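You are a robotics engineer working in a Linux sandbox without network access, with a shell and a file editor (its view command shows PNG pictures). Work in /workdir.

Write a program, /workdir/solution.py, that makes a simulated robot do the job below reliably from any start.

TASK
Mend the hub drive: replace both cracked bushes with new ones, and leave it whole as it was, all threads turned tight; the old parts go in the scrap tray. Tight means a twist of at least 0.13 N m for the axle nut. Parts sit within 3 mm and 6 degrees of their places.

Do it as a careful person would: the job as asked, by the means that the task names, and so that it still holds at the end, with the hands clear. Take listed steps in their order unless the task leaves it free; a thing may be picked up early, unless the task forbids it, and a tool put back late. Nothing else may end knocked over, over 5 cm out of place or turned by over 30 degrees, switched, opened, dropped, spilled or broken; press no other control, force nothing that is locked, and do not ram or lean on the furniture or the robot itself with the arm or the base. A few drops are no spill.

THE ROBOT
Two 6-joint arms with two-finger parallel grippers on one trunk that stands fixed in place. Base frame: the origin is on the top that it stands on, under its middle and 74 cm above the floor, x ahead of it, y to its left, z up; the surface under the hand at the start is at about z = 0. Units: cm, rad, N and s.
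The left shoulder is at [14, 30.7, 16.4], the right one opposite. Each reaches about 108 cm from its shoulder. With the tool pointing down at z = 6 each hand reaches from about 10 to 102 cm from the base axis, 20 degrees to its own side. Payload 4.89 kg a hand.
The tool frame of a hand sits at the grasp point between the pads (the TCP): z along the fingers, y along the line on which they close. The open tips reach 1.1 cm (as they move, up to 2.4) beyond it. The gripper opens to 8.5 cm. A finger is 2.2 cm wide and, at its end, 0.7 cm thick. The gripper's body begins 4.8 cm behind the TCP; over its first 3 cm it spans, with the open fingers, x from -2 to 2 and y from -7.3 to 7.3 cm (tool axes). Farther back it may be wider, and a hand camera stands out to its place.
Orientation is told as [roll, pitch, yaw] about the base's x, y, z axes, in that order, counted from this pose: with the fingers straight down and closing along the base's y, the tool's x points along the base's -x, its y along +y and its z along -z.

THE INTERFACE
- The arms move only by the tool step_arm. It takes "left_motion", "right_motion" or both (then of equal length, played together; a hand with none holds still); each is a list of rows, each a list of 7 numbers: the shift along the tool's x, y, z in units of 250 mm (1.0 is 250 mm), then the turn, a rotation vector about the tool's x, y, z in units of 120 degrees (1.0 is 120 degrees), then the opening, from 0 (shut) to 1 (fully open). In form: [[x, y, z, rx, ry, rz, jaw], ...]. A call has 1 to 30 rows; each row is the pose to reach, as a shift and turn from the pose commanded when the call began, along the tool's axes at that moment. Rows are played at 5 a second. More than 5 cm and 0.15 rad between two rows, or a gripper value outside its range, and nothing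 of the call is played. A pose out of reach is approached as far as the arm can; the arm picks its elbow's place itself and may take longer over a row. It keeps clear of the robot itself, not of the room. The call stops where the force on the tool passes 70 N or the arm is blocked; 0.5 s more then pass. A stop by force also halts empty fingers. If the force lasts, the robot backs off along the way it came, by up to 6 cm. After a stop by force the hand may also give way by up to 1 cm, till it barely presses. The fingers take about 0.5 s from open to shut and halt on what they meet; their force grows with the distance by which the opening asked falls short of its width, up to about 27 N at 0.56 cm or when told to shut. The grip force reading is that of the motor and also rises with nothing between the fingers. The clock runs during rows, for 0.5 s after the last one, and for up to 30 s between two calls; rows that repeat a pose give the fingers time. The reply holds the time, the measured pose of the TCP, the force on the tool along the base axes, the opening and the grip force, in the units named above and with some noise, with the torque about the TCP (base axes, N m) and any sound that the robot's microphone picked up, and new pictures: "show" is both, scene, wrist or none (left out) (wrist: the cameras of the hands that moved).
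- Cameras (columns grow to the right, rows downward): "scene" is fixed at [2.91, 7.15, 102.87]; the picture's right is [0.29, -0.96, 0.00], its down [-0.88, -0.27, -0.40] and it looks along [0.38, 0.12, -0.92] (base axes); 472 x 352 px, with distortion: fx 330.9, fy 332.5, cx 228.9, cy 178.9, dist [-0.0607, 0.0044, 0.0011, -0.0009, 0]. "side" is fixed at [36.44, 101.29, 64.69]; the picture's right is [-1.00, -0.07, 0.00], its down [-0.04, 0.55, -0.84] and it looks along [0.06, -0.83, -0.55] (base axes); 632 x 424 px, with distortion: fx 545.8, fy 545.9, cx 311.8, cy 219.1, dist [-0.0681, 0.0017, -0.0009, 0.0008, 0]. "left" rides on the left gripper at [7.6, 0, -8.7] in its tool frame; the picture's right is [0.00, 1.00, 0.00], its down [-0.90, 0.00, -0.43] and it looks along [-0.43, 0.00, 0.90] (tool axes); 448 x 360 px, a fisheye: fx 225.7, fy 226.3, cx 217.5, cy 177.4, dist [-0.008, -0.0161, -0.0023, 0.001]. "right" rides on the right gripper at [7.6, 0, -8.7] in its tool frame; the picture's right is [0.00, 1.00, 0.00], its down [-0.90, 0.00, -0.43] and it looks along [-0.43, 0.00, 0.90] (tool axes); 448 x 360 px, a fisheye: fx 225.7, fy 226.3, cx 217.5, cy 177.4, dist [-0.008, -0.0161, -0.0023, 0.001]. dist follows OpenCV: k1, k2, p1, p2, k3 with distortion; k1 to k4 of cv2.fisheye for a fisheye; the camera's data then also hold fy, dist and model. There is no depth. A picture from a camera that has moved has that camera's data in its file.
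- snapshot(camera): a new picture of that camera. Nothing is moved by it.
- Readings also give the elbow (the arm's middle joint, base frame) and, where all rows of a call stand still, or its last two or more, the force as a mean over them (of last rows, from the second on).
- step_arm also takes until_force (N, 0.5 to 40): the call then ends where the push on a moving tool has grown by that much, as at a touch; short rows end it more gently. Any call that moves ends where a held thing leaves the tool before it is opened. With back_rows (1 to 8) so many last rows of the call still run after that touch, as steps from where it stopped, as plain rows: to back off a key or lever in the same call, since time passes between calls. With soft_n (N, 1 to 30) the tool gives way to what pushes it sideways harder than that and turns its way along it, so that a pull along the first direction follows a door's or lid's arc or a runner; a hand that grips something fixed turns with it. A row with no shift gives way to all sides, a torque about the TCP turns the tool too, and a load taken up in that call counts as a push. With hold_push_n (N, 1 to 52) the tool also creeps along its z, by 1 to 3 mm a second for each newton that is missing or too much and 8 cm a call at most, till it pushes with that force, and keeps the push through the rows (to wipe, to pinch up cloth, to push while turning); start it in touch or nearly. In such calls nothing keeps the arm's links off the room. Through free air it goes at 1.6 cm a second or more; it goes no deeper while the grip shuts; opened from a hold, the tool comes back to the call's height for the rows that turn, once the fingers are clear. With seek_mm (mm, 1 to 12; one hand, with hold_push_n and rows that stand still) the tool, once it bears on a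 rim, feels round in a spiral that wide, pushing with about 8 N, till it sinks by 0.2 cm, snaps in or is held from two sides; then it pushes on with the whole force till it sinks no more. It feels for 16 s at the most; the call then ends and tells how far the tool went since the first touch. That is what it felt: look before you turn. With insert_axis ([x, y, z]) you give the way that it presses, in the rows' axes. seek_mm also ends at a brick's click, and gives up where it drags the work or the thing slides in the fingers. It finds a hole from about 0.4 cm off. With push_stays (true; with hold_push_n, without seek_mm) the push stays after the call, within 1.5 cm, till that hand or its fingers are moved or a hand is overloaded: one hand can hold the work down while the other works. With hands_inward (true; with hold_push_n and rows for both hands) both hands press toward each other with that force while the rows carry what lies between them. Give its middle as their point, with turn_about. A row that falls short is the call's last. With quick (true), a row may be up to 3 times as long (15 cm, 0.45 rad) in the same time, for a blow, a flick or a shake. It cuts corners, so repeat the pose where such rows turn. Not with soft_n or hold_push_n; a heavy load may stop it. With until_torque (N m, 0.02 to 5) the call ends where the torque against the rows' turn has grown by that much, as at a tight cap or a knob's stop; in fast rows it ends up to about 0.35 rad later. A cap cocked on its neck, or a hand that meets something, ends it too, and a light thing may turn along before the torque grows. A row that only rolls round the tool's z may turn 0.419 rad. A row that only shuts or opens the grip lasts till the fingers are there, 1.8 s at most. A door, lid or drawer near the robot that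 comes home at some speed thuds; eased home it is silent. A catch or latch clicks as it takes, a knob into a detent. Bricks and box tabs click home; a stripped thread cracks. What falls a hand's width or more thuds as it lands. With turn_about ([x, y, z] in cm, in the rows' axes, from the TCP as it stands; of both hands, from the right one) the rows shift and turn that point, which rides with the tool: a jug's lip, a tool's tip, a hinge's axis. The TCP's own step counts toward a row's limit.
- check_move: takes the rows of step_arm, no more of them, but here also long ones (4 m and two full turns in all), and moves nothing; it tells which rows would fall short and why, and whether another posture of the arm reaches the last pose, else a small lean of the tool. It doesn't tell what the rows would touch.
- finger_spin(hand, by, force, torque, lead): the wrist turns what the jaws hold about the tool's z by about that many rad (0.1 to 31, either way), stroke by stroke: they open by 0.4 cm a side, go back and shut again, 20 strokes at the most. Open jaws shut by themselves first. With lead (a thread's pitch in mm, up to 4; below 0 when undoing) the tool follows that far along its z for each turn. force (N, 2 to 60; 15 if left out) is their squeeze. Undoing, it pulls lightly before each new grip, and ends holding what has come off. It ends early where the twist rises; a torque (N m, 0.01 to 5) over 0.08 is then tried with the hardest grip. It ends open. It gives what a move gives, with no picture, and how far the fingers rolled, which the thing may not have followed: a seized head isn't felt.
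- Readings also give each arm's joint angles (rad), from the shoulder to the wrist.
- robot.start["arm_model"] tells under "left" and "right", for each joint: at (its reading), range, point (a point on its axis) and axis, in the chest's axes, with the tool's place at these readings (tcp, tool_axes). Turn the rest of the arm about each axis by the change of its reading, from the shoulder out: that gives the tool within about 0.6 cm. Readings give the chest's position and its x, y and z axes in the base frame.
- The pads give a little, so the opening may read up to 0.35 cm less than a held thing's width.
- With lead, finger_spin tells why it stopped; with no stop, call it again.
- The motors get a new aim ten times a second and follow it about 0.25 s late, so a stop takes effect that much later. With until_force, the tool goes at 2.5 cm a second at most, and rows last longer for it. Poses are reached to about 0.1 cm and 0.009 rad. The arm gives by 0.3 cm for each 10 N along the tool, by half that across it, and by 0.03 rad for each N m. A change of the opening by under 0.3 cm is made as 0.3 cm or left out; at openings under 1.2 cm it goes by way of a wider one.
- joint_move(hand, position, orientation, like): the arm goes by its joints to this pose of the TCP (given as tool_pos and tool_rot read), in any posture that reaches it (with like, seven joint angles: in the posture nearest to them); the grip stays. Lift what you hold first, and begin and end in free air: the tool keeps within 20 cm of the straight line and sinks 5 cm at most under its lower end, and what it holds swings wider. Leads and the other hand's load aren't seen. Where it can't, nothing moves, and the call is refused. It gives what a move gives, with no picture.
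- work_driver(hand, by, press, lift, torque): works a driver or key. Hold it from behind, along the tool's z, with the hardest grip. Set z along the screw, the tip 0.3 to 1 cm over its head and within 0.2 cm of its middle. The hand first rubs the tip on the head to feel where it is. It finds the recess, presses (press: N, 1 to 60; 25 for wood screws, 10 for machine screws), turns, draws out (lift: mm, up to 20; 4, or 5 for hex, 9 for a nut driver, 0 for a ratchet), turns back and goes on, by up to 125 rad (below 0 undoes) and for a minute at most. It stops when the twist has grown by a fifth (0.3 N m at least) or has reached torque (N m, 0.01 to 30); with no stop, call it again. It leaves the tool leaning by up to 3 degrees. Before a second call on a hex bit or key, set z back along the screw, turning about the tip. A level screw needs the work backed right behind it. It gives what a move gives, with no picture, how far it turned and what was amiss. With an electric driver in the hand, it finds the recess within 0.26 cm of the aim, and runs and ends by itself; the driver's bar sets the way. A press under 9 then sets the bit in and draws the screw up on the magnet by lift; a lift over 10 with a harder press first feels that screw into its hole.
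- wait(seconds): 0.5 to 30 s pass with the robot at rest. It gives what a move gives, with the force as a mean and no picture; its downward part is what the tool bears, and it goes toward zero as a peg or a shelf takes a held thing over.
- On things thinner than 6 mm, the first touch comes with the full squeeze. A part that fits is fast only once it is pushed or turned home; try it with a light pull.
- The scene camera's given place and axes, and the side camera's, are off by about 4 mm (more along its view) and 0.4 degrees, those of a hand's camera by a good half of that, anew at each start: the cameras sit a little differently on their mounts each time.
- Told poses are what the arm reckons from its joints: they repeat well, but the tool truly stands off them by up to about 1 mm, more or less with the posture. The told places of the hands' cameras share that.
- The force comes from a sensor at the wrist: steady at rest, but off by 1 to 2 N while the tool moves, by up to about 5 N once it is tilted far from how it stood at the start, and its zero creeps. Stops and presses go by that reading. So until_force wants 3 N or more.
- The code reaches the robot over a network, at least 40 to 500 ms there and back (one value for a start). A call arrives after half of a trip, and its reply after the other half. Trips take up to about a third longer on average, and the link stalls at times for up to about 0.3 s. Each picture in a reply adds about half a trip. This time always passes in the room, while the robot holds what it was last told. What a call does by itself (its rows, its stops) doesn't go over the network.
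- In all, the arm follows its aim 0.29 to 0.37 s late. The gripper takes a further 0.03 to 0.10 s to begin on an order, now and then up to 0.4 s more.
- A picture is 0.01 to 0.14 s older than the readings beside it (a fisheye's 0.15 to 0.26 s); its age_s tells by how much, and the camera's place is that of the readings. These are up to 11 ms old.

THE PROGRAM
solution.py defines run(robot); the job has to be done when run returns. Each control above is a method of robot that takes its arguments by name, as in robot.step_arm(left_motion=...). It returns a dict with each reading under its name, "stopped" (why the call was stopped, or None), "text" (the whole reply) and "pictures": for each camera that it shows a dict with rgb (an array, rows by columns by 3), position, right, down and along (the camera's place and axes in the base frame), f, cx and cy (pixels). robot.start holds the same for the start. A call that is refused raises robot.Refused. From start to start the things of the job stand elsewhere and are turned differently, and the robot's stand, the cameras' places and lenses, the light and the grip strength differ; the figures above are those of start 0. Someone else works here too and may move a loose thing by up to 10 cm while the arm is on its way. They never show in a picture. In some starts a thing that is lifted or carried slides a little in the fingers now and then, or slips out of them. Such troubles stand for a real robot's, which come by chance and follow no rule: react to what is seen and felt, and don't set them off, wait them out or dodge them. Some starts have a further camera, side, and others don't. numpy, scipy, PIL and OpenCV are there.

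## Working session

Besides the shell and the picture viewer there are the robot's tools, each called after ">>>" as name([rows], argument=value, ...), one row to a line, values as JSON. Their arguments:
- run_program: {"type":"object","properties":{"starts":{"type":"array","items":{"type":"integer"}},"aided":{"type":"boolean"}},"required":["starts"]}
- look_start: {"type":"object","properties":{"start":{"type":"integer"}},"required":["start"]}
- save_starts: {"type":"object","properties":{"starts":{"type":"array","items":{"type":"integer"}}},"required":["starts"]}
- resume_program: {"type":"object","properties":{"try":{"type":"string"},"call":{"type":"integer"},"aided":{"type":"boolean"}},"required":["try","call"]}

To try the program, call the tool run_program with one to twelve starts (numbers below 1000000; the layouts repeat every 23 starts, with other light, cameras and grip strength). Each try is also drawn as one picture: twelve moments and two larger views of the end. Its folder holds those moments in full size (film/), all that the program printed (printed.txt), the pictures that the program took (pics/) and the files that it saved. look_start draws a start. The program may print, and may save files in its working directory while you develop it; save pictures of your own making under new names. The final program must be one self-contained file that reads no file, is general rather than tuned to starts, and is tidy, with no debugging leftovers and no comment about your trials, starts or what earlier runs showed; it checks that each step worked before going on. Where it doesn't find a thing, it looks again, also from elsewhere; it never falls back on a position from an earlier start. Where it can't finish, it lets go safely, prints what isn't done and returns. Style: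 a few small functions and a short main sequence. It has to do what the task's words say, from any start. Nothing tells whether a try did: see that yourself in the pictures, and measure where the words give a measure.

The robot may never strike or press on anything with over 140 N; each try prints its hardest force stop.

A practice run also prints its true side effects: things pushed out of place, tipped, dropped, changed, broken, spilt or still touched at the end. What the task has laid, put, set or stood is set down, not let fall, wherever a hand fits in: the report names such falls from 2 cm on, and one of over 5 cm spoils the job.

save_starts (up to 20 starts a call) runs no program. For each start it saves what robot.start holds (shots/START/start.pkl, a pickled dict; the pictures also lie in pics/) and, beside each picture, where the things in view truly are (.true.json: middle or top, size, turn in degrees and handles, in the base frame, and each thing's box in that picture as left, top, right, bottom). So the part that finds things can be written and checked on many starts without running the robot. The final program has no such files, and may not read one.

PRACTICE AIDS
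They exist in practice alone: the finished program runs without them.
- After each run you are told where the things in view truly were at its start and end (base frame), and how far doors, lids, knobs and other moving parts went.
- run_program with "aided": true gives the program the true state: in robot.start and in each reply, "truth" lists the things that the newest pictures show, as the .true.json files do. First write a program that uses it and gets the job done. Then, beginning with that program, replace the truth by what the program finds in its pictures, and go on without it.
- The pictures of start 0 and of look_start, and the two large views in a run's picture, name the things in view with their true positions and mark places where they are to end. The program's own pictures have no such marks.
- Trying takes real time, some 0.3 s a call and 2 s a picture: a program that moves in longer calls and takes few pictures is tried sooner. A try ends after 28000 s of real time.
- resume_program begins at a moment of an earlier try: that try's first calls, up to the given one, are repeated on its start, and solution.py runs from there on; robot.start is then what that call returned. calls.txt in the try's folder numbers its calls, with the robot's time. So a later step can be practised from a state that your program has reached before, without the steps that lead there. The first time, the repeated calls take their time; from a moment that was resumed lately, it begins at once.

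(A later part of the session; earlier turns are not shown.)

>>> run_program(starts=[13,20,21,22,0,6], aided=true)

```text
start 13: the program ran to its end; ended at 692 s after 314 calls; force stops 0; side effects: none; picture: runs/026_start13/film.png
truly, at the start (base frame, cm): new bush middle [38.4, -11.0, 1.2], turned -103.0 degrees; new bush middle [40.7, 6.0, 1.2], turned -102.0 degrees; chain sprocket middle [31.5, 3.0, 9.5], turned -90.0 degrees; axle spacer middle [31.5, 3.0, 11.9], turned -90.0 degrees; axle nut middle [31.5, 3.0, 13.2], turned -90.0 degrees; scrap top [26.2, 21.4, 0.4], turned -121.0 degrees; leaflet middle [55.0, -7.3, 13.3], turned -95.0 degrees
truly, at the end (base frame, cm): new bush middle [34.0, 5.5, 7.9], turned -61.0 degrees; new bush middle [34.1, 0.5, 7.9], turned 13.0 degrees; chain sprocket middle [31.5, 3.0, 9.5], turned -90.0 degrees; axle spacer middle [25.6, 11.3, 0.7], turned -82.0 degrees; axle nut middle [35.7, 16.8, 0.7], turned 56.0 degrees; cracked bush middle [27.2, 23.5, 1.6], turned -154.0 degrees; cracked bush middle [24.9, 19.4, 1.6], turned -94.0 degrees; scrap top [26.2, 21.4, 0.4], turned -121.0 degrees; scrap tray middle [26.2, 21.4, 1.8], turned -121.0 degrees; leaflet middle [55.0, -7.3, 13.3], turned -95.0 degrees
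Stopped: the spacer can't be taken up. Not done: build drive
injected 1 slips 0

start 20: the program ran to its end; ended at 976 s after 407 calls; force stops 0; side effects: rh old1 was dropped, not set down; picture: runs/026_start20/film.png
truly, at the start (base frame, cm): new bush middle [35.9, -18.0, 1.2], turned 89.0 degrees; new bush middle [45.4, -1.9, 1.2], turned -175.0 degrees; chain sprocket middle [31.5, 3.0, 9.5], turned -90.0 degrees; axle spacer middle [31.5, 3.0, 11.9], turned -90.0 degrees; axle nut middle [31.5, 3.0, 13.2], turned -90.0 degrees; scrap top [18.0, 22.0, 0.4], turned -112.0 degrees; leaflet middle [62.5, 11.8, 13.3], turned -85.0 degrees
truly, at the end (base frame, cm): new bush middle [34.1, 5.5, 7.9], turned 133.0 degrees; new bush middle [34.0, 0.5, 7.9], turned 140.0 degrees; chain sprocket middle [31.5, 3.0, 9.5], turned -91.0 degrees; axle spacer middle [31.5, 2.9, 11.9], turned -91.0 degrees; axle nut middle [31.5, 3.0, 13.2], turned 47.0 degrees; cracked bush middle [18.7, 24.6, 1.6], turned -138.0 degrees; cracked bush middle [19.4, 17.9, 1.6], turned -82.0 degrees; scrap top [18.0, 22.0, 0.4], turned -112.0 degrees; scrap tray middle [18.0, 22.0, 1.8], turned -112.0 degrees; leaflet middle [62.5, 11.8, 13.3], turned -85.0 degrees
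injected 2 slips 0

start 21: the program ran to its end; ended at 635 s after 303 calls; force stops 0; side effects: none; picture: runs/026_start21/film.png
truly, at the start (base frame, cm): new bush middle [21.4, 0.3, 1.2], turned -91.0 degrees; new bush middle [32.9, -16.3, 1.2], turned -97.0 degrees; chain sprocket middle [31.5, 3.0, 9.5], turned -90.0 degrees; axle spacer middle [31.5, 3.0, 11.9], turned -90.0 degrees; axle nut middle [31.5, 3.0, 13.2], turned -90.0 degrees; scrap top [30.7, 22.5, 0.4], turned -90.0 degrees; leaflet middle [58.3, 13.6, 13.3], turned -108.0 degrees; scrap tray middle [30.7, 22.5, 1.8], turned -90.0 degrees
truly, at the end (base frame, cm): new bush middle [34.1, 0.5, 7.9], turned -151.0 degrees; new bush middle [34.1, 5.6, 7.9], turned -51.0 degrees; chain sprocket middle [31.5, 3.0, 9.5], turned -90.0 degrees; axle spacer middle [31.4, 3.0, 11.9], turned -120.0 degrees; axle nut middle [31.5, 3.0, 13.2], turned -12.0 degrees; cracked bush middle [30.5, 24.8, 1.6], turned -110.0 degrees; cracked bush middle [30.7, 20.0, 1.6], turned -79.0 degrees; scrap top [30.7, 22.5, 0.4], turned -90.0 degrees; scrap tray middle [30.7, 22.5, 1.8], turned -90.0 degrees; leaflet middle [58.3, 13.6, 13.3], turned -108.0 degrees
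injected 2 slips 0

start 22: the program ran to its end; ended at 1125 s after 523 calls; force stops 0; side effects: rh old0 was dropped, not set down; picture: runs/026_start22/film.png
truly, at the start (base frame, cm): new bush middle [35.7, -19.6, 1.2], turned 116.0 degrees; new bush middle [42.6, 11.6, 1.2], turned -155.0 degrees; chain sprocket middle [31.5, 8.0, 9.5], turned -90.0 degrees; axle spacer middle [31.5, 8.0, 11.9], turned -90.0 degrees; axle nut middle [31.5, 8.0, 13.2], turned -90.0 degrees; scrap top [28.0, 23.1, 0.4], turned -98.0 degrees; leaflet middle [64.0, 20.6, 13.3], turned -90.0 degrees
truly, at the end (base frame, cm): new bush middle [34.0, 10.6, 7.9], turned -176.0 degrees; new bush middle [34.0, 5.5, 7.9], turned 177.0 degrees; chain sprocket middle [31.4, 8.0, 9.5], turned -90.0 degrees; axle spacer middle [31.4, 8.0, 11.9], turned -91.0 degrees; axle nut middle [31.5, 8.0, 13.2], turned 173.0 degrees; cracked bush middle [32.1, 30.5, 1.3], turned -90.0 degrees; cracked bush middle [28.4, 25.5, 1.6], turned -49.0 degrees; scrap top [28.0, 23.1, 0.4], turned -98.0 degrees; scrap tray middle [28.0, 23.1, 1.8], turned -98.0 degrees; leaflet middle [64.0, 20.6, 13.3], turned -90.0 degrees
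Not done: a cracked bush has fallen and isn't to be seen in the scrap tray.
injected 7 slips 0

start 0: the program ran to its end; ended at 562 s after 256 calls; force stops 0; side effects: none; picture: runs/026_start0/film.png
truly, at the start (base frame, cm): new bush middle [30.5, 18.4, 1.2], turned -96.0 degrees; new bush middle [18.3, 2.8, 1.2], turned -157.0 degrees; chain sprocket middle [31.5, 8.0, 9.5], turned -90.0 degrees; axle spacer middle [31.5, 8.0, 11.9], turned -90.0 degrees; axle nut middle [31.5, 8.0, 13.2], turned -90.0 degrees; scrap top [30.7, 29.4, 0.4], turned -103.0 degrees; leaflet middle [58.8, 9.2, 13.3], turned -87.0 degrees
truly, at the end (base frame, cm): new bush middle [34.9, 33.1, 1.6], turned -1.0 degrees; new bush middle [34.0, 5.5, 7.9], turned 157.0 degrees; new bush middle [29.0, 10.5, 7.9], turned -90.0 degrees; new bush middle [29.0, 5.5, 7.9], turned -90.0 degrees; chain sprocket middle [20.1, -10.0, 1.8], turned -90.0 degrees; axle spacer middle [20.2, 18.8, 0.7], turned -120.0 degrees; axle nut middle [39.5, 20.6, 0.7], turned 56.0 degrees; cracked bush middle [30.9, 31.4, 1.6], turned -124.0 degrees; cracked bush middle [30.2, 27.1, 1.6], turned -79.0 degrees; scrap top [30.7, 29.4, 0.4], turned -103.0 degrees; scrap tray middle [30.7, 29.4, 1.8], turned -103.0 degrees; leaflet middle [58.8, 9.2, 13.3], turned -87.0 degrees
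Stopped: no new bush is to be found within reach. Not done: swap bushes, build drive
injected 2 slips 0

start 6: the program ran to its end; ended at 791 s after 347 calls; force stops 0; side effects: none; picture: runs/026_start6/film.png
truly, at the start (base frame, cm): new bush middle [22.6, -19.5, 1.2], turned -106.0 degrees; new bush middle [45.3, 3.1, 1.2], turned -101.0 degrees; chain sprocket middle [31.5, 8.0, 9.5], turned -90.0 degrees; axle spacer middle [31.5, 8.0, 11.9], turned -90.0 degrees; axle nut middle [31.5, 8.0, 13.2], turned -90.0 degrees; scrap top [32.8, 22.9, 0.4], turned -102.0 degrees; leaflet middle [59.6, 12.5, 13.3], turned -93.0 degrees; blue plug middle [39.4, -36.6, 0.7], turned -90.0 degrees
truly, at the end (base frame, cm): new bush middle [34.0, 10.6, 7.9], turned -60.0 degrees; new bush middle [34.0, 5.5, 7.9], turned 20.0 degrees; chain sprocket middle [31.4, 8.0, 9.5], turned -90.0 degrees; axle spacer middle [31.5, 7.9, 11.9], turned -149.0 degrees; axle nut middle [31.5, 8.0, 13.2], turned 51.0 degrees; cracked bush middle [33.0, 25.1, 1.6], turned -169.0 degrees; cracked bush middle [32.4, 20.4, 1.6], turned -79.0 degrees; scrap top [32.8, 22.9, 0.4], turned -102.0 degrees; scrap tray middle [32.8, 22.9, 1.8], turned -102.0 degrees; leaflet middle [59.6, 12.5, 13.3], turned -93.0 degrees
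injected 1 slips 0
```

```bash
cd /workdir && ls && wc -l src/*.py && cat src/a_vision.py
```

```text
dev
m1.png
m2.png
pics
runs
shots
solution.py
src
start0
  268 src/a_vision.py
  120 src/b_hand.py
  266 src/c_bench.py
  330 src/d_job.py
  984 total
"""Mend the hub drive: strip it, swap its two cracked bushes for new ones and build it up again.

The right hand does the work and measures everything with its own camera, which it first
calibrates on the sprocket. Lengths are in cm, angles in rad, forces in N.
"""
import math
from collections import namedtuple
from functools import cached_property

import cv2
import numpy as np
from scipy import ndimage
from scipy.optimize import least_squares
from scipy.spatial.transform import Rotation

# A ring-shaped part. "hold" is the height of the TCP over its underside, "jaw" the opening to come with.
Part = namedtuple("Part", "name colour radius bore height sides reach width hold jaw")
NUT = Part("axle nut", "grey", 1.1, 0.6, 1.3, 6, 1.1, 1.9, 2.6, 0.42)
SPACER = Part("spacer", "brass", 1.2, 0.66, 1.3, 24, 1.2, 2.4, 2.65, 0.48)
SPROCKET = Part("sprocket", "grey", 2.1, 0.66, 3.6, 4, 7.1, 4.2, 4.75, 0.7)
OLD_BUSH = Part("cracked bush", "grey", 1.25, 0.6, 2.4, 24, 1.25, 2.5, 3.75, 0.44)
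NEW_BUSH = Part("new bush", "black", 1.25, 0.6, 2.4, 24, 1.25, 2.5, 3.2, 0.5)

# The drive: heights of the seats over the bench, and the circle of the pins and bushes.
BUSH_SEAT, HUB_TOP, BUSH_TOP = 6.7, 8.0, 9.1
SPROCKET_SEAT, SPACER_SEAT, NUT_SEAT, AXLE_TOP = 7.7, 11.3, 12.55, 13.85
PIN_CIRCLE, DISC_RISE, BOLT_RISE, THREAD_PITCH = 3.6, 2.15, 2.35, 0.125
TRAY_SIZE, TRAY_FLOOR, TRAY_RIM = (10, 13), 0.4, 3.5

# Where a part is: its middle, its turn about the vertical, and whether it lies on its side.
Place = namedtuple("Place", "middle yaw lying")

CELL = 0.25
GRID = np.stack(np.meshgrid(np.arange(-6, 62, CELL), np.arange(-44, 46, CELL), indexing="ij"), -1)
UP = np.array([0.0, 0.0, 1.0])


class Trouble(Exception):
    """A step cannot be done."""


class Lost(Trouble):
    """A part is nowhere to be found."""


class Slipped(Exception):
    """The part is no longer in the fingers."""


def heading(angle):
    return np.array([math.cos(angle), math.sin(angle), 0.0])


def at(point, z):
    return np.array([point[0], point[1], z])


def apart(a, b):
    return math.hypot(a[0] - b[0], a[1] - b[1])


def distances(point):
    return np.linalg.norm(GRID - point[:2], axis=-1)


def on_bench(point):
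    return bool(np.all((GRID[0, 0] < point[:2]) & (point[:2] < GRID[-1, -1])))


def nearest_turn(angle, wanted, period):
    return angle + period * round((wanted - angle) / period)


def ring(middle, radius, sides=24, phase=0.0):
    return np.array([middle + radius * heading(phase + 2 * math.pi * k / sides) for k in range(sides)])


def pin_circle(axis, yaw, z):
    return ring(at(axis, z), PIN_CIRCLE, 4, yaw + math.pi / 4)


# ---------------------------------------------------------------- seeing

SURE = 0.7


class View:
    """A picture of a hand camera, whose told place is corrected by `mount` (shift, turn)."""

    def __init__(self, picture, mount):
        self.picture = picture
        axes = np.column_stack([picture["right"], picture["down"], picture["along"]])
        self.origin = picture["position"] + axes @ mount[:3]
        self.axes = axes @ Rotation.from_rotvec(mount[3:]).as_matrix()
        self.focal = np.array([picture["f"], picture["fy"]])
        self.centre = np.array([picture["cx"], picture["cy"]])
        self.lens = [*picture["dist"][::-1], 1.0]

    def project(self, points):
        local = (points - self.origin) @ self.axes
        radius = np.hypot(local[..., 0], local[..., 1]) + 1e-9
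        angle = np.minimum(np.arctan2(radius, local[..., 2]), 1.4)
        scale = angle * np.polyval(self.lens, angle ** 2) / radius
        return local[..., :2] * scale[..., None] * self.focal + self.centre

    def lift(self, pixel, z):
        """The point at height z that a pixel shows."""
        offset = (pixel - self.centre) / self.focal
        angle = radius = np.linalg.norm(offset) + 1e-9
        for _ in range(6):
            angle = radius / np.polyval(self.lens, angle ** 2)
        ray = self.axes @ [*(offset * math.sin(angle) / radius), math.cos(angle)]
        return self.origin + ray * (z - self.origin[2]) / min(ray[2], -1e-3)

    def sample(self, image, points):
        pixels = self.project(points).astype(np.float32)
        values = cv2.remap(image.astype(np.float32), pixels.reshape(-1, pixels.shape[-2], 2), None, cv2.INTER_LINEAR)
        return values.reshape(pixels.shape[:-1])

    def plan(self, image, z):
        """The image laid out on the bench's grid at height z."""
        return self.sample(image, np.dstack([GRID, np.full(GRID.shape[:2], z)]))

    @cached_property
    def tones(self):
        """Lightness, greenness and warmth, on a logarithmic scale."""
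        smooth = cv2.GaussianBlur(self.picture["rgb"].astype(np.float32), (0, 0), 1.0)
        red, green, blue = np.log(smooth + 6).transpose(2, 0, 1)
        return (red + green + blue) / 3, green - (red + blue) / 2, red - blue

    @cached_property
    def masks(self):
        light, green, warmth = (cv2.GaussianBlur(tone, (0, 0), 0.7) for tone in self.tones)
        greenish = (green > 0.05) & (green < 0.35) & (light > 3.3)
        usual = [np.median(tone[greenish]) for tone in (light, green, warmth)]
        light, green, warmth = light - usual[0], green / usual[1], warmth - usual[2]
        bench = (green > 0.55) & (abs(warmth) < 0.3) & (light > -1.1)
        weight = cv2.GaussianBlur(bench.astype(np.float32), (0, 0), 15)
        shade = light - cv2.GaussianBlur(light * bench, (0, 0), 15) / (weight + 1e-6)
        bench &= shade > -0.65
        red, brass = (warmth > 0.4) & (green < -1), (warmth > 0.4) & (green > 0)
        return {"bench": bench, "red": red, "brass": brass, "shade": shade,
                "black": ~bench & (shade < -0.35) & (abs(warmth) < 0.4), "grey": ~bench & (abs(warmth) < 0.35)}

    @cached_property
    def slopes(self):
        """Gradients of lightness and of warmth."""
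        return [np.dstack([cv2.Sobel(tone, -1, 1, 0), cv2.Sobel(tone, -1, 0, 1)]) / 8 for tone in self.tones[::2]]


def edge_points(polygon):
    """Evenly spaced points on a closed polygon, with their outward normals."""
    closed = np.vstack([polygon, polygon[:1]])
    run = np.concatenate([[0], np.cumsum(np.linalg.norm(np.diff(closed, axis=0), axis=1))])
    steps = np.linspace(0, run[-1], max(12, int(run[-1] / 2.5)) + 1)
    nodes = np.column_stack([np.interp(steps, run, closed[:, k]) for k in (0, 1)])
    points, along = (nodes[1:] + nodes[:-1]) / 2, np.diff(nodes, axis=0)
    normals = along[:, ::-1] * (1, -1) / np.linalg.norm(along, axis=1)[:, None]
    return points, normals * np.sign(np.sum(normals * (points - points.mean(0))))


def match(view, outlines, reach, channel=0):
    """Shift outlines onto the picture's edges; gives the shift in pixels and a score up to 1.

    Each outline is a polygon and a sign: 1 if lighter inside, -1 if darker, 0 if either.
    """
    edges = [edge_points(polygon) for polygon, _ in outlines]
    points, normals = (np.vstack(column) for column in zip(*edges))
    signs = np.concatenate([np.full(len(edge[0]), sign) for edge, (_, sign) in zip(edges, outlines)])
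    best = np.zeros(2)
    for steps in (np.arange(-round(reach), round(reach) + 1), np.linspace(-0.8, 0.8, 11)):
        shifts = best + np.stack(np.meshgrid(steps, steps), -1).reshape(-1, 2)
        slopes = cv2.remap(view.slopes[channel], (shifts[:, None] + points).astype(np.float32), None, cv2.INTER_CUBIC)
        rise = (slopes * normals).sum(2)
        scores = np.tanh(np.where(signs == 0, abs(rise), -rise * signs) / 0.1).mean(1)
        best = shifts[scores.argmax()]
    return best, scores.max()


def sprocket_marks(view, axis, yaw, foot):
    """The bolt heads and the top of the boss: for each its middle and its outlines."""
    marks = [(bolt, [(view.project(ring(bolt, 0.5)), 1)]) for bolt in pin_circle(axis, yaw, foot + BOLT_RISE)]
    boss = at(axis, foot + SPROCKET.height)
    return marks + [(boss, [(view.project(ring(boss, SPROCKET.radius)), 1)])]


def outlines_of(view, part, place):
    """The edges that a part shows at a place."""
    if part is SPROCKET:
        return [line for _, lines in sprocket_marks(view, place.middle, place.yaw, place.middle[2] - 1.8) for line in lines]
    turn = Rotation.from_euler("yz", [math.pi / 2 * place.lying, place.yaw]).as_matrix()
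    near = UP * part.height / 2 * np.sign((view.origin - place.middle) @ turn[:, 2])
    phase = math.pi / 6 * place.lying
    face, back, bore = (view.project(place.middle + ring(end, radius, sides, phase) @ turn.T) for end, radius, sides in
                        ((near, part.radius, part.sides), (-near, part.radius, part.sides), (near, part.bore, 24)))
    hull = cv2.convexHull(np.vstack([face, back]).astype(np.float32))[:, 0]
    if part.colour == "brass":
        return [(hull, 1)]
    if part.colour == "black":
        return [(hull, -1), (bore, -1)]
    return [(hull, 0), (bore, -1)] + [(face, 1)] * (not place.lying)


def fit(view, part, places, reach):
    """The best of some trial places, each shifted by up to `reach` to suit the picture, and its score."""
    best = None, -1.0
    for place in places:
        pixels = reach * view.focal[0] / np.linalg.norm(place.middle - view.origin)
        shift, score = match(view, outlines_of(view, part, place), pixels, int(part.colour == "brass"))
        if score > best[1]:
            best = place._replace(middle=view.lift(view.project(place.middle) + shift, place.middle[2])), score
    return best


def measure(view, part, near, floor=0.0, reach=0.7):
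    """Where and how a part rests on a level floor near a point, and the score of that."""
    standing = at(near, floor + part.height / 2)
    turns = np.arange(0, 2 * math.pi / part.sides, 0.1) if part.sides < 24 else [0.0]
    place, score = fit(view, part, [Place(standing, yaw, False) for yaw in turns], reach)
    if part is not SPROCKET:
        trials = [Place(at(near, floor + part.width / 2), yaw, True) for yaw in np.arange(0, math.pi, 0.2)]
        lying, lying_score = fit(view, part, trials, reach)
        if lying_score > score:
            place = lying
    turns = np.linspace(-0.1, 0.1, 11) if place.lying or part.sides < 24 else [0.0]
    return fit(view, part, [place._replace(yaw=place.yaw + turn) for turn in turns], 0.1)


def distinct(found, near):
    """Of some places and their scores the sure ones, each once, the nearest first."""
    places = []
    for place, score in sorted(found, key=lambda item: -item[1]):
        if score > SURE and all(apart(place.middle, other.middle) > 2 for other in places):
            places.append(place)
    return sorted(places, key=lambda place: apart(place.middle, near))


def sightings(view, part, floor=0.0):
    """Rough places of the patches on the bench that have a part's colour, size and roundness."""
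    masks = view.masks
    labels, _ = ndimage.label(masks[part.colour])
    found = []
    for index, box in enumerate(ndimage.find_objects(labels), 1):
        box = tuple(slice(max(0, side.start - 6), side.stop + 6) for side in box)
        patch = ndimage.binary_fill_holes(labels[box] == index)
        if not 20 < patch.sum() < 40000:
            continue
        pixels = np.argwhere(patch)[:, ::-1] + (box[1].start, box[0].start)
        point = view.lift(pixels.mean(0), floor + part.height / 2)
        size = math.sqrt(patch.sum() / math.pi) * np.linalg.norm(point - view.origin) / view.focal[0] / part.reach
        narrow, wide = np.linalg.eigvalsh(np.cov(pixels.T))
        rim = ndimage.binary_dilation(patch, iterations=5) & ~ndimage.binary_dilation(patch, iterations=2)
        dark = np.median(masks["shade"][box][patch]) < -0.5
        if (0.55 < size < 1.55 and narrow > 0.25 * wide and masks["bench"][box][rim].mean() > 0.5 and on_bench(point)
                and (part is SPROCKET or dark == (part is NEW_BUSH))):
            found.append(point)
    return found


def tray_in(view):
    """The middle of the red tray and the direction of its length, if the picture shows it whole."""
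    labels, count = ndimage.label(view.plan(view.masks["red"], TRAY_RIM - 0.3) > 0.5)
    if count:
        cells = GRID[labels == 1 + np.bincount(labels.ravel())[1:].argmax()]
        middle, sides, turn = cv2.minAreaRect(cells.astype(np.float32))
        if abs(np.sort(sides) - TRAY_SIZE).max() < 1.8:
            return at(middle, 0.0), heading(math.radians(turn + 90 * (sides[1] > sides[0])))
    return None
```

```bash
cd /workdir && cat src/b_hand.py && cat src/c_bench.py
```

```text
# ---------------------------------------------------------------- moving

DOWN = np.diag([-1.0, 1.0, -1.0])
FINGER_TIP, FINGER_HALF_WIDTH = 2.4, 1.1

# A pose of the tool. A pitch over 0 leans it toward its heading, away from its camera.
Pose = namedtuple("Pose", "pos yaw pitch")
# A part in the fingers: its middle in tool axes, the tool's pitch that stands it up, its turn against the tool.
Held = namedtuple("Held", "part offset pitch spin")


def frame(yaw, pitch):
    return Rotation.from_euler("yz", [pitch, yaw]).as_matrix() @ DOWN


def hand_points(jaw):
    """Points on the fingers, the gripper's body and the camera, in tool axes."""
    half = 4.25 * jaw
    levels = [(1.1, half, 2.3), (1.1, half + 0.7, 2.3), (1.1, half + 1.3, 0), (1.6, half + 2.6, -2),
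              (2, 7, -4.8), (2, 3.5, -4.8), (2, 0, -4.8), (3.8, 4, -7.8), (3.8, 0, -7.8)]
    body = [(x * a, y * b, z) for x, y, z in levels for a in (-1, 0, 1) for b in (-1, 1)]
    return np.array(body + [(x, y, z) for x, z in ((6, -7.8), (8.3, -7.1), (11.3, -9)) for y in (-2.5, 0, 2.5)])


class Hand:
    def __init__(self, robot, side):
        self.robot, self.side = robot, side
        self.reading, self.jaw, self.held = robot.start, 1.0, None

    def read(self, name):
        return self.reading[f"{self.side}_{name}"]

    @property
    def axes(self):
        return Rotation.from_euler("xyz", self.read("tool_rot")).as_matrix() @ DOWN

    @property
    def pose(self):
        """The measured pose, its yaw counted through the wrist's whole range."""
        joints, (_, pitch, yaw) = self.read("joint angles"), self.read("tool_rot")
        wound = (joints[0] - joints[6]) * (1 if self.side == "right" else -1)
        return Pose(np.array(self.read("tool_pos")), nearest_turn(yaw, wound, 2 * math.pi), pitch)

    def row(self, shift, turn=(0, 0, 0)):
        return [float(value) for value in (*self.axes.T @ shift / 25, *np.divide(turn, math.radians(120)), self.jaw)]

    def rows_to(self, goal, count):
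        start = self.pose
        between = [Pose(*(a + (b - a) * k / count for a, b in zip(start, goal))) for k in range(1, count + 1)]
        return [self.row(pos - start.pos, Rotation.from_matrix(self.axes.T @ frame(yaw, pitch)).as_rotvec())
                for pos, yaw, pitch in between]

    def play(self, rows, **options):
        """Play rows; tells whether they were stopped."""
        self.reading = self.robot.step_arm(**{self.side + "_motion": rows}, **options)
        if self.held and not self.grips(self.held.part):
            self.held = None
            raise Slipped
        return bool(self.reading["stopped"])

    def grips(self, part):
        return -0.7 < self.read("finger_gap") - part.width < 0.4

    def reaches(self, *poses):
        rows = self.rows_to(poses[0], 3) + [self.rows_to(pose, 1)[0] for pose in poses[1:]]
        return "short" not in self.robot.check_move(**{self.side + "_motion": rows})["text"]

    def move(self, goal, **options):
        """Go straight to a pose; tells whether the tool got there."""
        for _ in range(4):
            start = self.pose
            turn = math.hypot(goal.yaw - start.yaw, goal.pitch - start.pitch)
            count = math.ceil(max(np.linalg.norm(goal.pos - start.pos) / 3.5, turn / 0.13, 1))
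            rows = self.rows_to(goal, count)[:22]
            if self.play(rows + rows[-1:], **options):
                return False
            if count <= 22:
                break
        return np.linalg.norm(self.pose.pos - goal.pos) < 0.5 and abs(self.pose.yaw - goal.yaw) < 0.05

    def nudge(self, shift, step=0.5, **options):
        """Shift the commanded pose; tells whether that was stopped."""
        count = min(29, math.ceil(np.linalg.norm(shift) / step + 1e-6))
        rows = [self.row(shift * k / count) for k in range(1, count + 1)]
        return self.play(rows + rows[-1:], **options)

    def settle(self, pos):
        """Take out the last fraction of a millimetre."""
        for share in (0.9, 0.6, 0.6):
            error = pos - self.pose.pos
            if math.hypot(*error[:2]) < 0.04:
                break
            self.nudge(share * error)

    def roll(self, turn, rise=0.0, step=0.41, **options):
        """Turn about the upright tool's own axis, anticlockwise from above; tells whether that was stopped."""
        count = min(29, math.ceil(abs(turn) / step + 1e-6))
        rows = [self.row(UP * rise * k / count, (0, 0, -turn * k / count)) for k in range(1, count + 1)]
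        return self.play(rows + rows[-1:], **options)

    def open(self, jaw):
        self.held = None
        if jaw != self.jaw:
            self.jaw = jaw
            self.play([self.row(0 * UP)])

    def shut_on(self, part):
        self.open(0.0)
        return self.grips(part)

    def lower(self, z, force=6, step=0.5):
        """Go down to a height or to a touch; gives how far above that height the tool is then."""
        self.nudge(UP * (z - self.pose.pos[2]), step, until_force=force)
        return self.pose.pos[2] - z

    def rise(self, z):
        if self.pose.pos[2] < z - 0.2:
            self.nudge(UP * (z - self.pose.pos[2]), 2.0)


# ---------------------------------------------------------------- the bench

SURVEY = [Pose(np.array([x, y, 29.0]), 0.0, pitch)
          for x, y, pitch in ((38, -18, 0.1), (38, 10, 0.1), (26, 14, 0.35), (26, -10, 0.35))]


class Bench:
    """The right hand at the bench: what it has seen there, and how it takes up and sets down parts."""

    def __init__(self, robot):
        self.hand = Hand(robot, "right")
        self.base = np.array(robot.start["arm_model"]["right"]["point"][0])
        self.mount = np.zeros(6)
        self.clear = np.zeros(GRID.shape[:2], bool)
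        self.axis, self.hub_yaw, self.sprocket_on, self.tray = None, 0.0, True, None
        self.views, self.places, self.bumps = [], {}, []

    def look(self):
        """Take a picture and bring the map of the clear bench up to date."""
        view = View(self.hand.robot.snapshot(camera="right")["pictures"]["right"], self.mount)
        if not self.hand.held:
            over_fingers = np.zeros(view.masks["bench"].shape)
            over_fingers[8:int(view.centre[1]), 70:-70] = 1
            steep = distances(view.origin) < 0.5 * view.origin[2]
            self.clear &= ~(steep & (view.plan(over_fingers, 0) > 0.5))
            self.clear |= view.plan(view.masks["bench"], 0) > 0.7
        return view

    def survey(self, aside=0.0):
        """Look over the whole bench, and note where it is clear and where the tray stands."""
        hand, self.views = self.hand, []
        hand.rise(SURVEY[0].pos[2])
        if not hand.held:
            hand.open(1.0)
        for pose in SURVEY:
            hand.move(pose._replace(pos=pose.pos - (aside, aside, 0)))
            self.views.append(self.look())
        self.clear = np.any([view.plan(view.masks["bench"], 0) > 0.7 for view in self.views], 0)
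        trays = [(apart(tray[0], view.origin), tray) for view in self.views if (tray := tray_in(view))]
        self.tray = min(trays, key=lambda item: item[0])[1] if trays else None

    def heights(self, without=None):
        """How high things may stand on each cell. What hides the far bench is taken to slope up like the leaflet."""
        taken = ~self.clear
        backdrop = np.logical_and.accumulate(taken[::-1])[::-1]
        heights = np.maximum(3.6 * taken, 2.2 * CELL * backdrop.cumsum(0))
        if without is not None:
            heights[distances(without.middle) < 2.2] = 0
        if self.tray:
            middle, length = self.tray
            beyond = (abs((GRID - middle[:2]) @ np.array([np.cross(length, UP), length]).T[:2]) - np.divide(TRAY_SIZE, 2)).max(-1)
            heights = np.where(beyond < -0.7, TRAY_FLOOR, np.where(beyond < 0.2, TRAY_RIM, heights))
        discs = [(self.axis, 6.2, HUB_TOP), *((pocket, 1.3, BUSH_TOP) for pocket in pin_circle(self.axis, self.hub_yaw, 0))]
        if self.sprocket_on:
            discs += [(self.axis, SPROCKET.reach, SPROCKET_SEAT + DISC_RISE), (self.axis, SPROCKET.radius, SPACER_SEAT)]
        for middle, radius, height in discs + [(self.axis, 1.3, AXLE_TOP)]:
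            heights[distances(middle) < radius] = height
        return heights

    def best_pose(self, poses, jaw, heights):
        """Of some poses the one within reach where the hand keeps best clear of things."""
        grown = [ndimage.maximum_filter(heights, size) for size in (3, 9, 17)]

        def cost(pose):
            points = pose.pos + hand_points(jaw) @ frame(pose.yaw, pose.pitch).T
            cells = np.clip(np.rint((points[:, :2] - GRID[0, 0]) / CELL).astype(int), 0, np.array(heights.shape) - 1)
            overlap = [np.clip(layer[tuple(cells.T)] - points[:, 2], 0, 2).sum() for layer in grown]
            bumped = sum(apart(pose.pos, old.pos) < 1 and abs(math.sin(pose.yaw - old.yaw)) < 0.4 for old in self.bumps)
            return np.dot(overlap, (3, 0.5, 0.05)) + 0.1 * abs(pose.yaw - self.hand.pose.yaw) + 5 * abs(pose.pitch) + 20 * bumped

        for pose in sorted((pose for pose in poses if self.wrist_allows(pose)), key=cost):
            if self.hand.reaches(pose._replace(pos=at(pose.pos, self.travel_height())), pose._replace(pos=pose.pos - 0.3 * UP)):
                return pose
        return None

    def mid_yaw(self, point):
        """The tool's yaw over a point with the wrist in the middle of its range."""
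        return math.atan2(point[1] - self.base[1], point[0] - self.base[0]) - math.asin(13.4 / max(14, apart(point, self.base)))

    def wrist_allows(self, pose):
        return abs(pose.yaw - self.mid_yaw(pose.pos)) < 2.85

    def travel_height(self):
        return AXLE_TOP + 1 + (self.hand.held.part.hold if self.hand.held else FINGER_TIP)

    def travel(self, pose, height=0.0):
        """Go to over a pose, above everything on the bench."""
        height = max(height, self.travel_height())
        self.hand.rise(height)
        goal = pose._replace(pos=at(pose.pos, height))
        if not (self.hand.move(goal) or self.hand.move(goal)):
            raise Trouble("the hand can't get to where it has to go")

    def grasps(self, part, place):
        """The poses in which a part can be taken."""
        if place.lying:
            ways = [(place.yaw + k * math.pi, -0.35) for k in range(-2, 3)]
        else:
            step = math.pi / (3 if part is NUT else 12)
            ways = [(place.yaw + k * step, pitch) for k in range(round(-5 / step), round(5 / step)) for pitch in (0, 0.3, -0.3)]
        return [self.grasp(part, place, *way) for way in ways]

    @staticmethod
    def grasp(part, place, yaw, pitch):
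        lowest = FINGER_TIP * math.cos(pitch) + FINGER_HALF_WIDTH * abs(math.sin(pitch)) + 0.15
        over = lowest - part.width / 2 if place.lying else max(lowest, part.hold) - part.height / 2
        ahead = (over * math.sin(pitch) - 0.4 * place.lying) / math.cos(pitch)
        return Pose(place.middle + over * UP + ahead * heading(yaw), yaw, pitch)

    def plan_grasp(self, part, place):
        heights = self.heights(place)
        if part is SPROCKET:
            heights[heights < 4] = 0
        return self.best_pose(self.grasps(part, place), part.jaw, heights)

    def find_tray(self):
        for aside in (0.0, 5.0, -5.0):
            self.survey(aside)
            if self.tray:
                return self.tray
        raise Trouble("the scrap tray isn't to be seen")

    @staticmethod
    def seen(part, views, near):
        """The places where some pictures show a part on the bench, the nearest first."""
        return distinct([measure(view, part, point, reach=0.4 * part.reach)
                         for view in views for point in sightings(view, part)], near)

    def rummage(self, part, middle, floor):
        """The places of a part on a level floor round a point, told by its shape alone from three sides."""
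        self.hand.rise(max(self.travel_height(), floor + 11))
        self.hand.open(1.0)
        views = []
        for yaw in self.mid_yaw(middle) + np.array([-2.1, 0.0, 2.1]):
            self.hand.move(Pose(at(middle, max(self.travel_height(), floor + 11)) + 4 * heading(yaw), yaw, 0.0))
            views.append(self.look())
        spots = [middle + (x, y, 0) for x in range(-6, 7, 2) for y in range(-6, 7, 2) if math.hypot(x, y) < 7]
        found = [measure(view, part, spot, floor, 1.1) for view in views for spot in spots]
        return distinct([(place, np.median([fit(view, part, [place], 0.2)[1] for view in views]))
                         for place, score in found if score > SURE], middle)

    def floors(self, part):
        """The middles and heights of the things onto which a small part may have fallen."""
        if part is not SPROCKET:
            yield self.axis, SPROCKET_SEAT + DISC_RISE if self.sprocket_on else HUB_TOP
            if not self.sprocket_on and SPROCKET in self.places:
                yield self.places[SPROCKET].middle, DISC_RISE
            if self.tray and part is not OLD_BUSH:
                yield self.tray[0], TRAY_FLOOR

    def guesses(self, part):
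        """Where a part may be: where it last was, then what new looks show."""
        last = self.places.pop(part, None)
        near = self.axis if last is None else last.middle
        if last is None:
            yield from self.seen(part, self.views, near)
        else:
            for middle, floor in self.floors(part):
                if apart(middle, near) < 7:
                    yield from self.rummage(part, middle, floor)
            yield last
        for aside in (0.0, 5.0):
            self.survey(aside)
            yield from self.seen(part, self.views, near)
            for middle, floor in self.floors(part):
                yield from self.rummage(part, middle, floor)

    def find(self, part):
        """Look for a part from close above."""
        for guess in self.guesses(part):
            pose = self.plan_grasp(part, guess)
            if pose:
                self.travel(pose)
                self.hand.open(part.jaw)
                view, floor = self.look(), guess.middle[2] - (part.width if guess.lying else part.height) / 2
                place, score = measure(view, part, guess.middle, floor, 0.4 * part.reach)
                for place in [place] if score > 0.8 else self.seen(part, [view], guess.middle):
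                    return place._replace(yaw=nearest_turn(place.yaw, guess.yaw, math.pi if place.lying else 2 * math.pi / part.sides))
        raise Lost(f"no {part.name} is to be found within reach")

    def note_fall(self, part):
        """Begin the next search for a part under the hand."""
        self.places[part] = Place(at(self.hand.pose.pos, part.height / 2), 0.0, False)

    def pick(self, part):
        """One try at taking a part off the bench."""
        hand = self.hand
        place = self.places[part] = self.find(part)
        pose = self.plan_grasp(part, place)
        if not pose:
            return False
        self.travel(pose)
        if hand.lower(pose.pos[2] + 3.2, step=2) < 0.5:
            close, score = fit(self.look(), part, [place._replace(yaw=place.yaw + turn) for turn in np.linspace(-0.06, 0.06, 13)], 0.5)
            if score < SURE:
                return False
            pose = self.grasp(part, close, pose.yaw + close.yaw - place.yaw if part is NUT else pose.yaw, pose.pitch)
            hand.move(pose._replace(pos=pose.pos + 3.2 * UP))
            if hand.lower(pose.pos[2]) < 0.3:
                return self.take_hold(part, close)
        self.bumps.append(pose)
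        return False

    def take_hold(self, part, place):
        hand = self.hand
        if not hand.shut_on(part):
            hand.open(part.jaw)
            return False
        offset = hand.axes.T @ (place.middle - hand.pose.pos) * (1, 0, 1)
        pitch = hand.pose.pitch + 1.2 * place.lying
        hand.held = Held(part, offset, pitch * (abs(pitch) > 0.05), place.yaw - hand.pose.yaw)
        return True

    def holding_pose(self, point, foot, yaw):
        """The pose that has the held part upright over a point with its underside at height `foot`."""
        held = self.hand.held
        return Pose(at(point, foot + held.part.height / 2) - frame(yaw, held.pitch) @ held.offset, yaw, held.pitch)

    def free_spots(self, part, clear):
        """Spots where a part has room, the roomiest and nearest to the drive first."""
        room = ndimage.distance_transform_edt(np.pad(clear, 1))[1:-1, 1:-1] * CELL - part.reach
        away = distances(self.axis)
        handy = (distances(self.base) > 30) & (GRID[..., 0] > 16) & (away > 10 + part.reach)
        worth = np.where(handy & (room > 0.5), np.minimum(room, 4.5) - 0.08 * away, -np.inf)
        while np.isfinite(worth.max()):
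            spot = GRID[np.unravel_index(worth.argmax(), worth.shape)]
            yield spot
            worth[distances(spot) < 4] = -np.inf

    def park(self):
        """Set the held part down on a free spot, leaving room for the sprocket while that is on the drive."""
        hand, held = self.hand, self.hand.held
        clear = self.clear.copy()
        if self.sprocket_on and held.part is not SPROCKET:
            clear &= distances(next(self.free_spots(SPROCKET, clear), self.axis)) > SPROCKET.reach + 1
        for spot in self.free_spots(held.part, clear):
            yaws = np.arange(-4, 5, math.pi / 12)
            pose = self.best_pose([self.holding_pose(spot, 0, yaw) for yaw in yaws], held.part.jaw, self.heights())
            if pose:
                self.places[held.part] = Place(at(spot, held.part.height / 2), pose.yaw + held.spin, False)
                self.travel(pose)
                if self.set_down(pose.pos[2]):
                    self.clear &= distances(spot) > held.part.reach
                    return
        raise Trouble(f"there is no room to set down the {held.part.name}")

    def set_down(self, z, leeway=1.0):
        """Lower the held part till it rests, about at tool height z, and let go."""
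        hand, part = self.hand, self.hand.held.part
        force = 7 if part is SPROCKET else 4
        if hand.lower(z + leeway + 0.3, force + 2, step=2) > 0.3 or hand.lower(z - 0.6, force, step=0.15) > 0.6 + leeway:
            return False
        hand.open(part.jaw)
        hand.rise(hand.pose.pos[2] + part.height + 1)
        return True

    def fetch(self, part):
        """Take a part off the bench, upright in an upright hand; any other way it is first set down anew."""
        for _ in range(8):
            if self.pick(part):
                if not self.hand.held.pitch:
                    return
                self.park()
        raise Trouble(f"the {part.name} can't be taken up")
```

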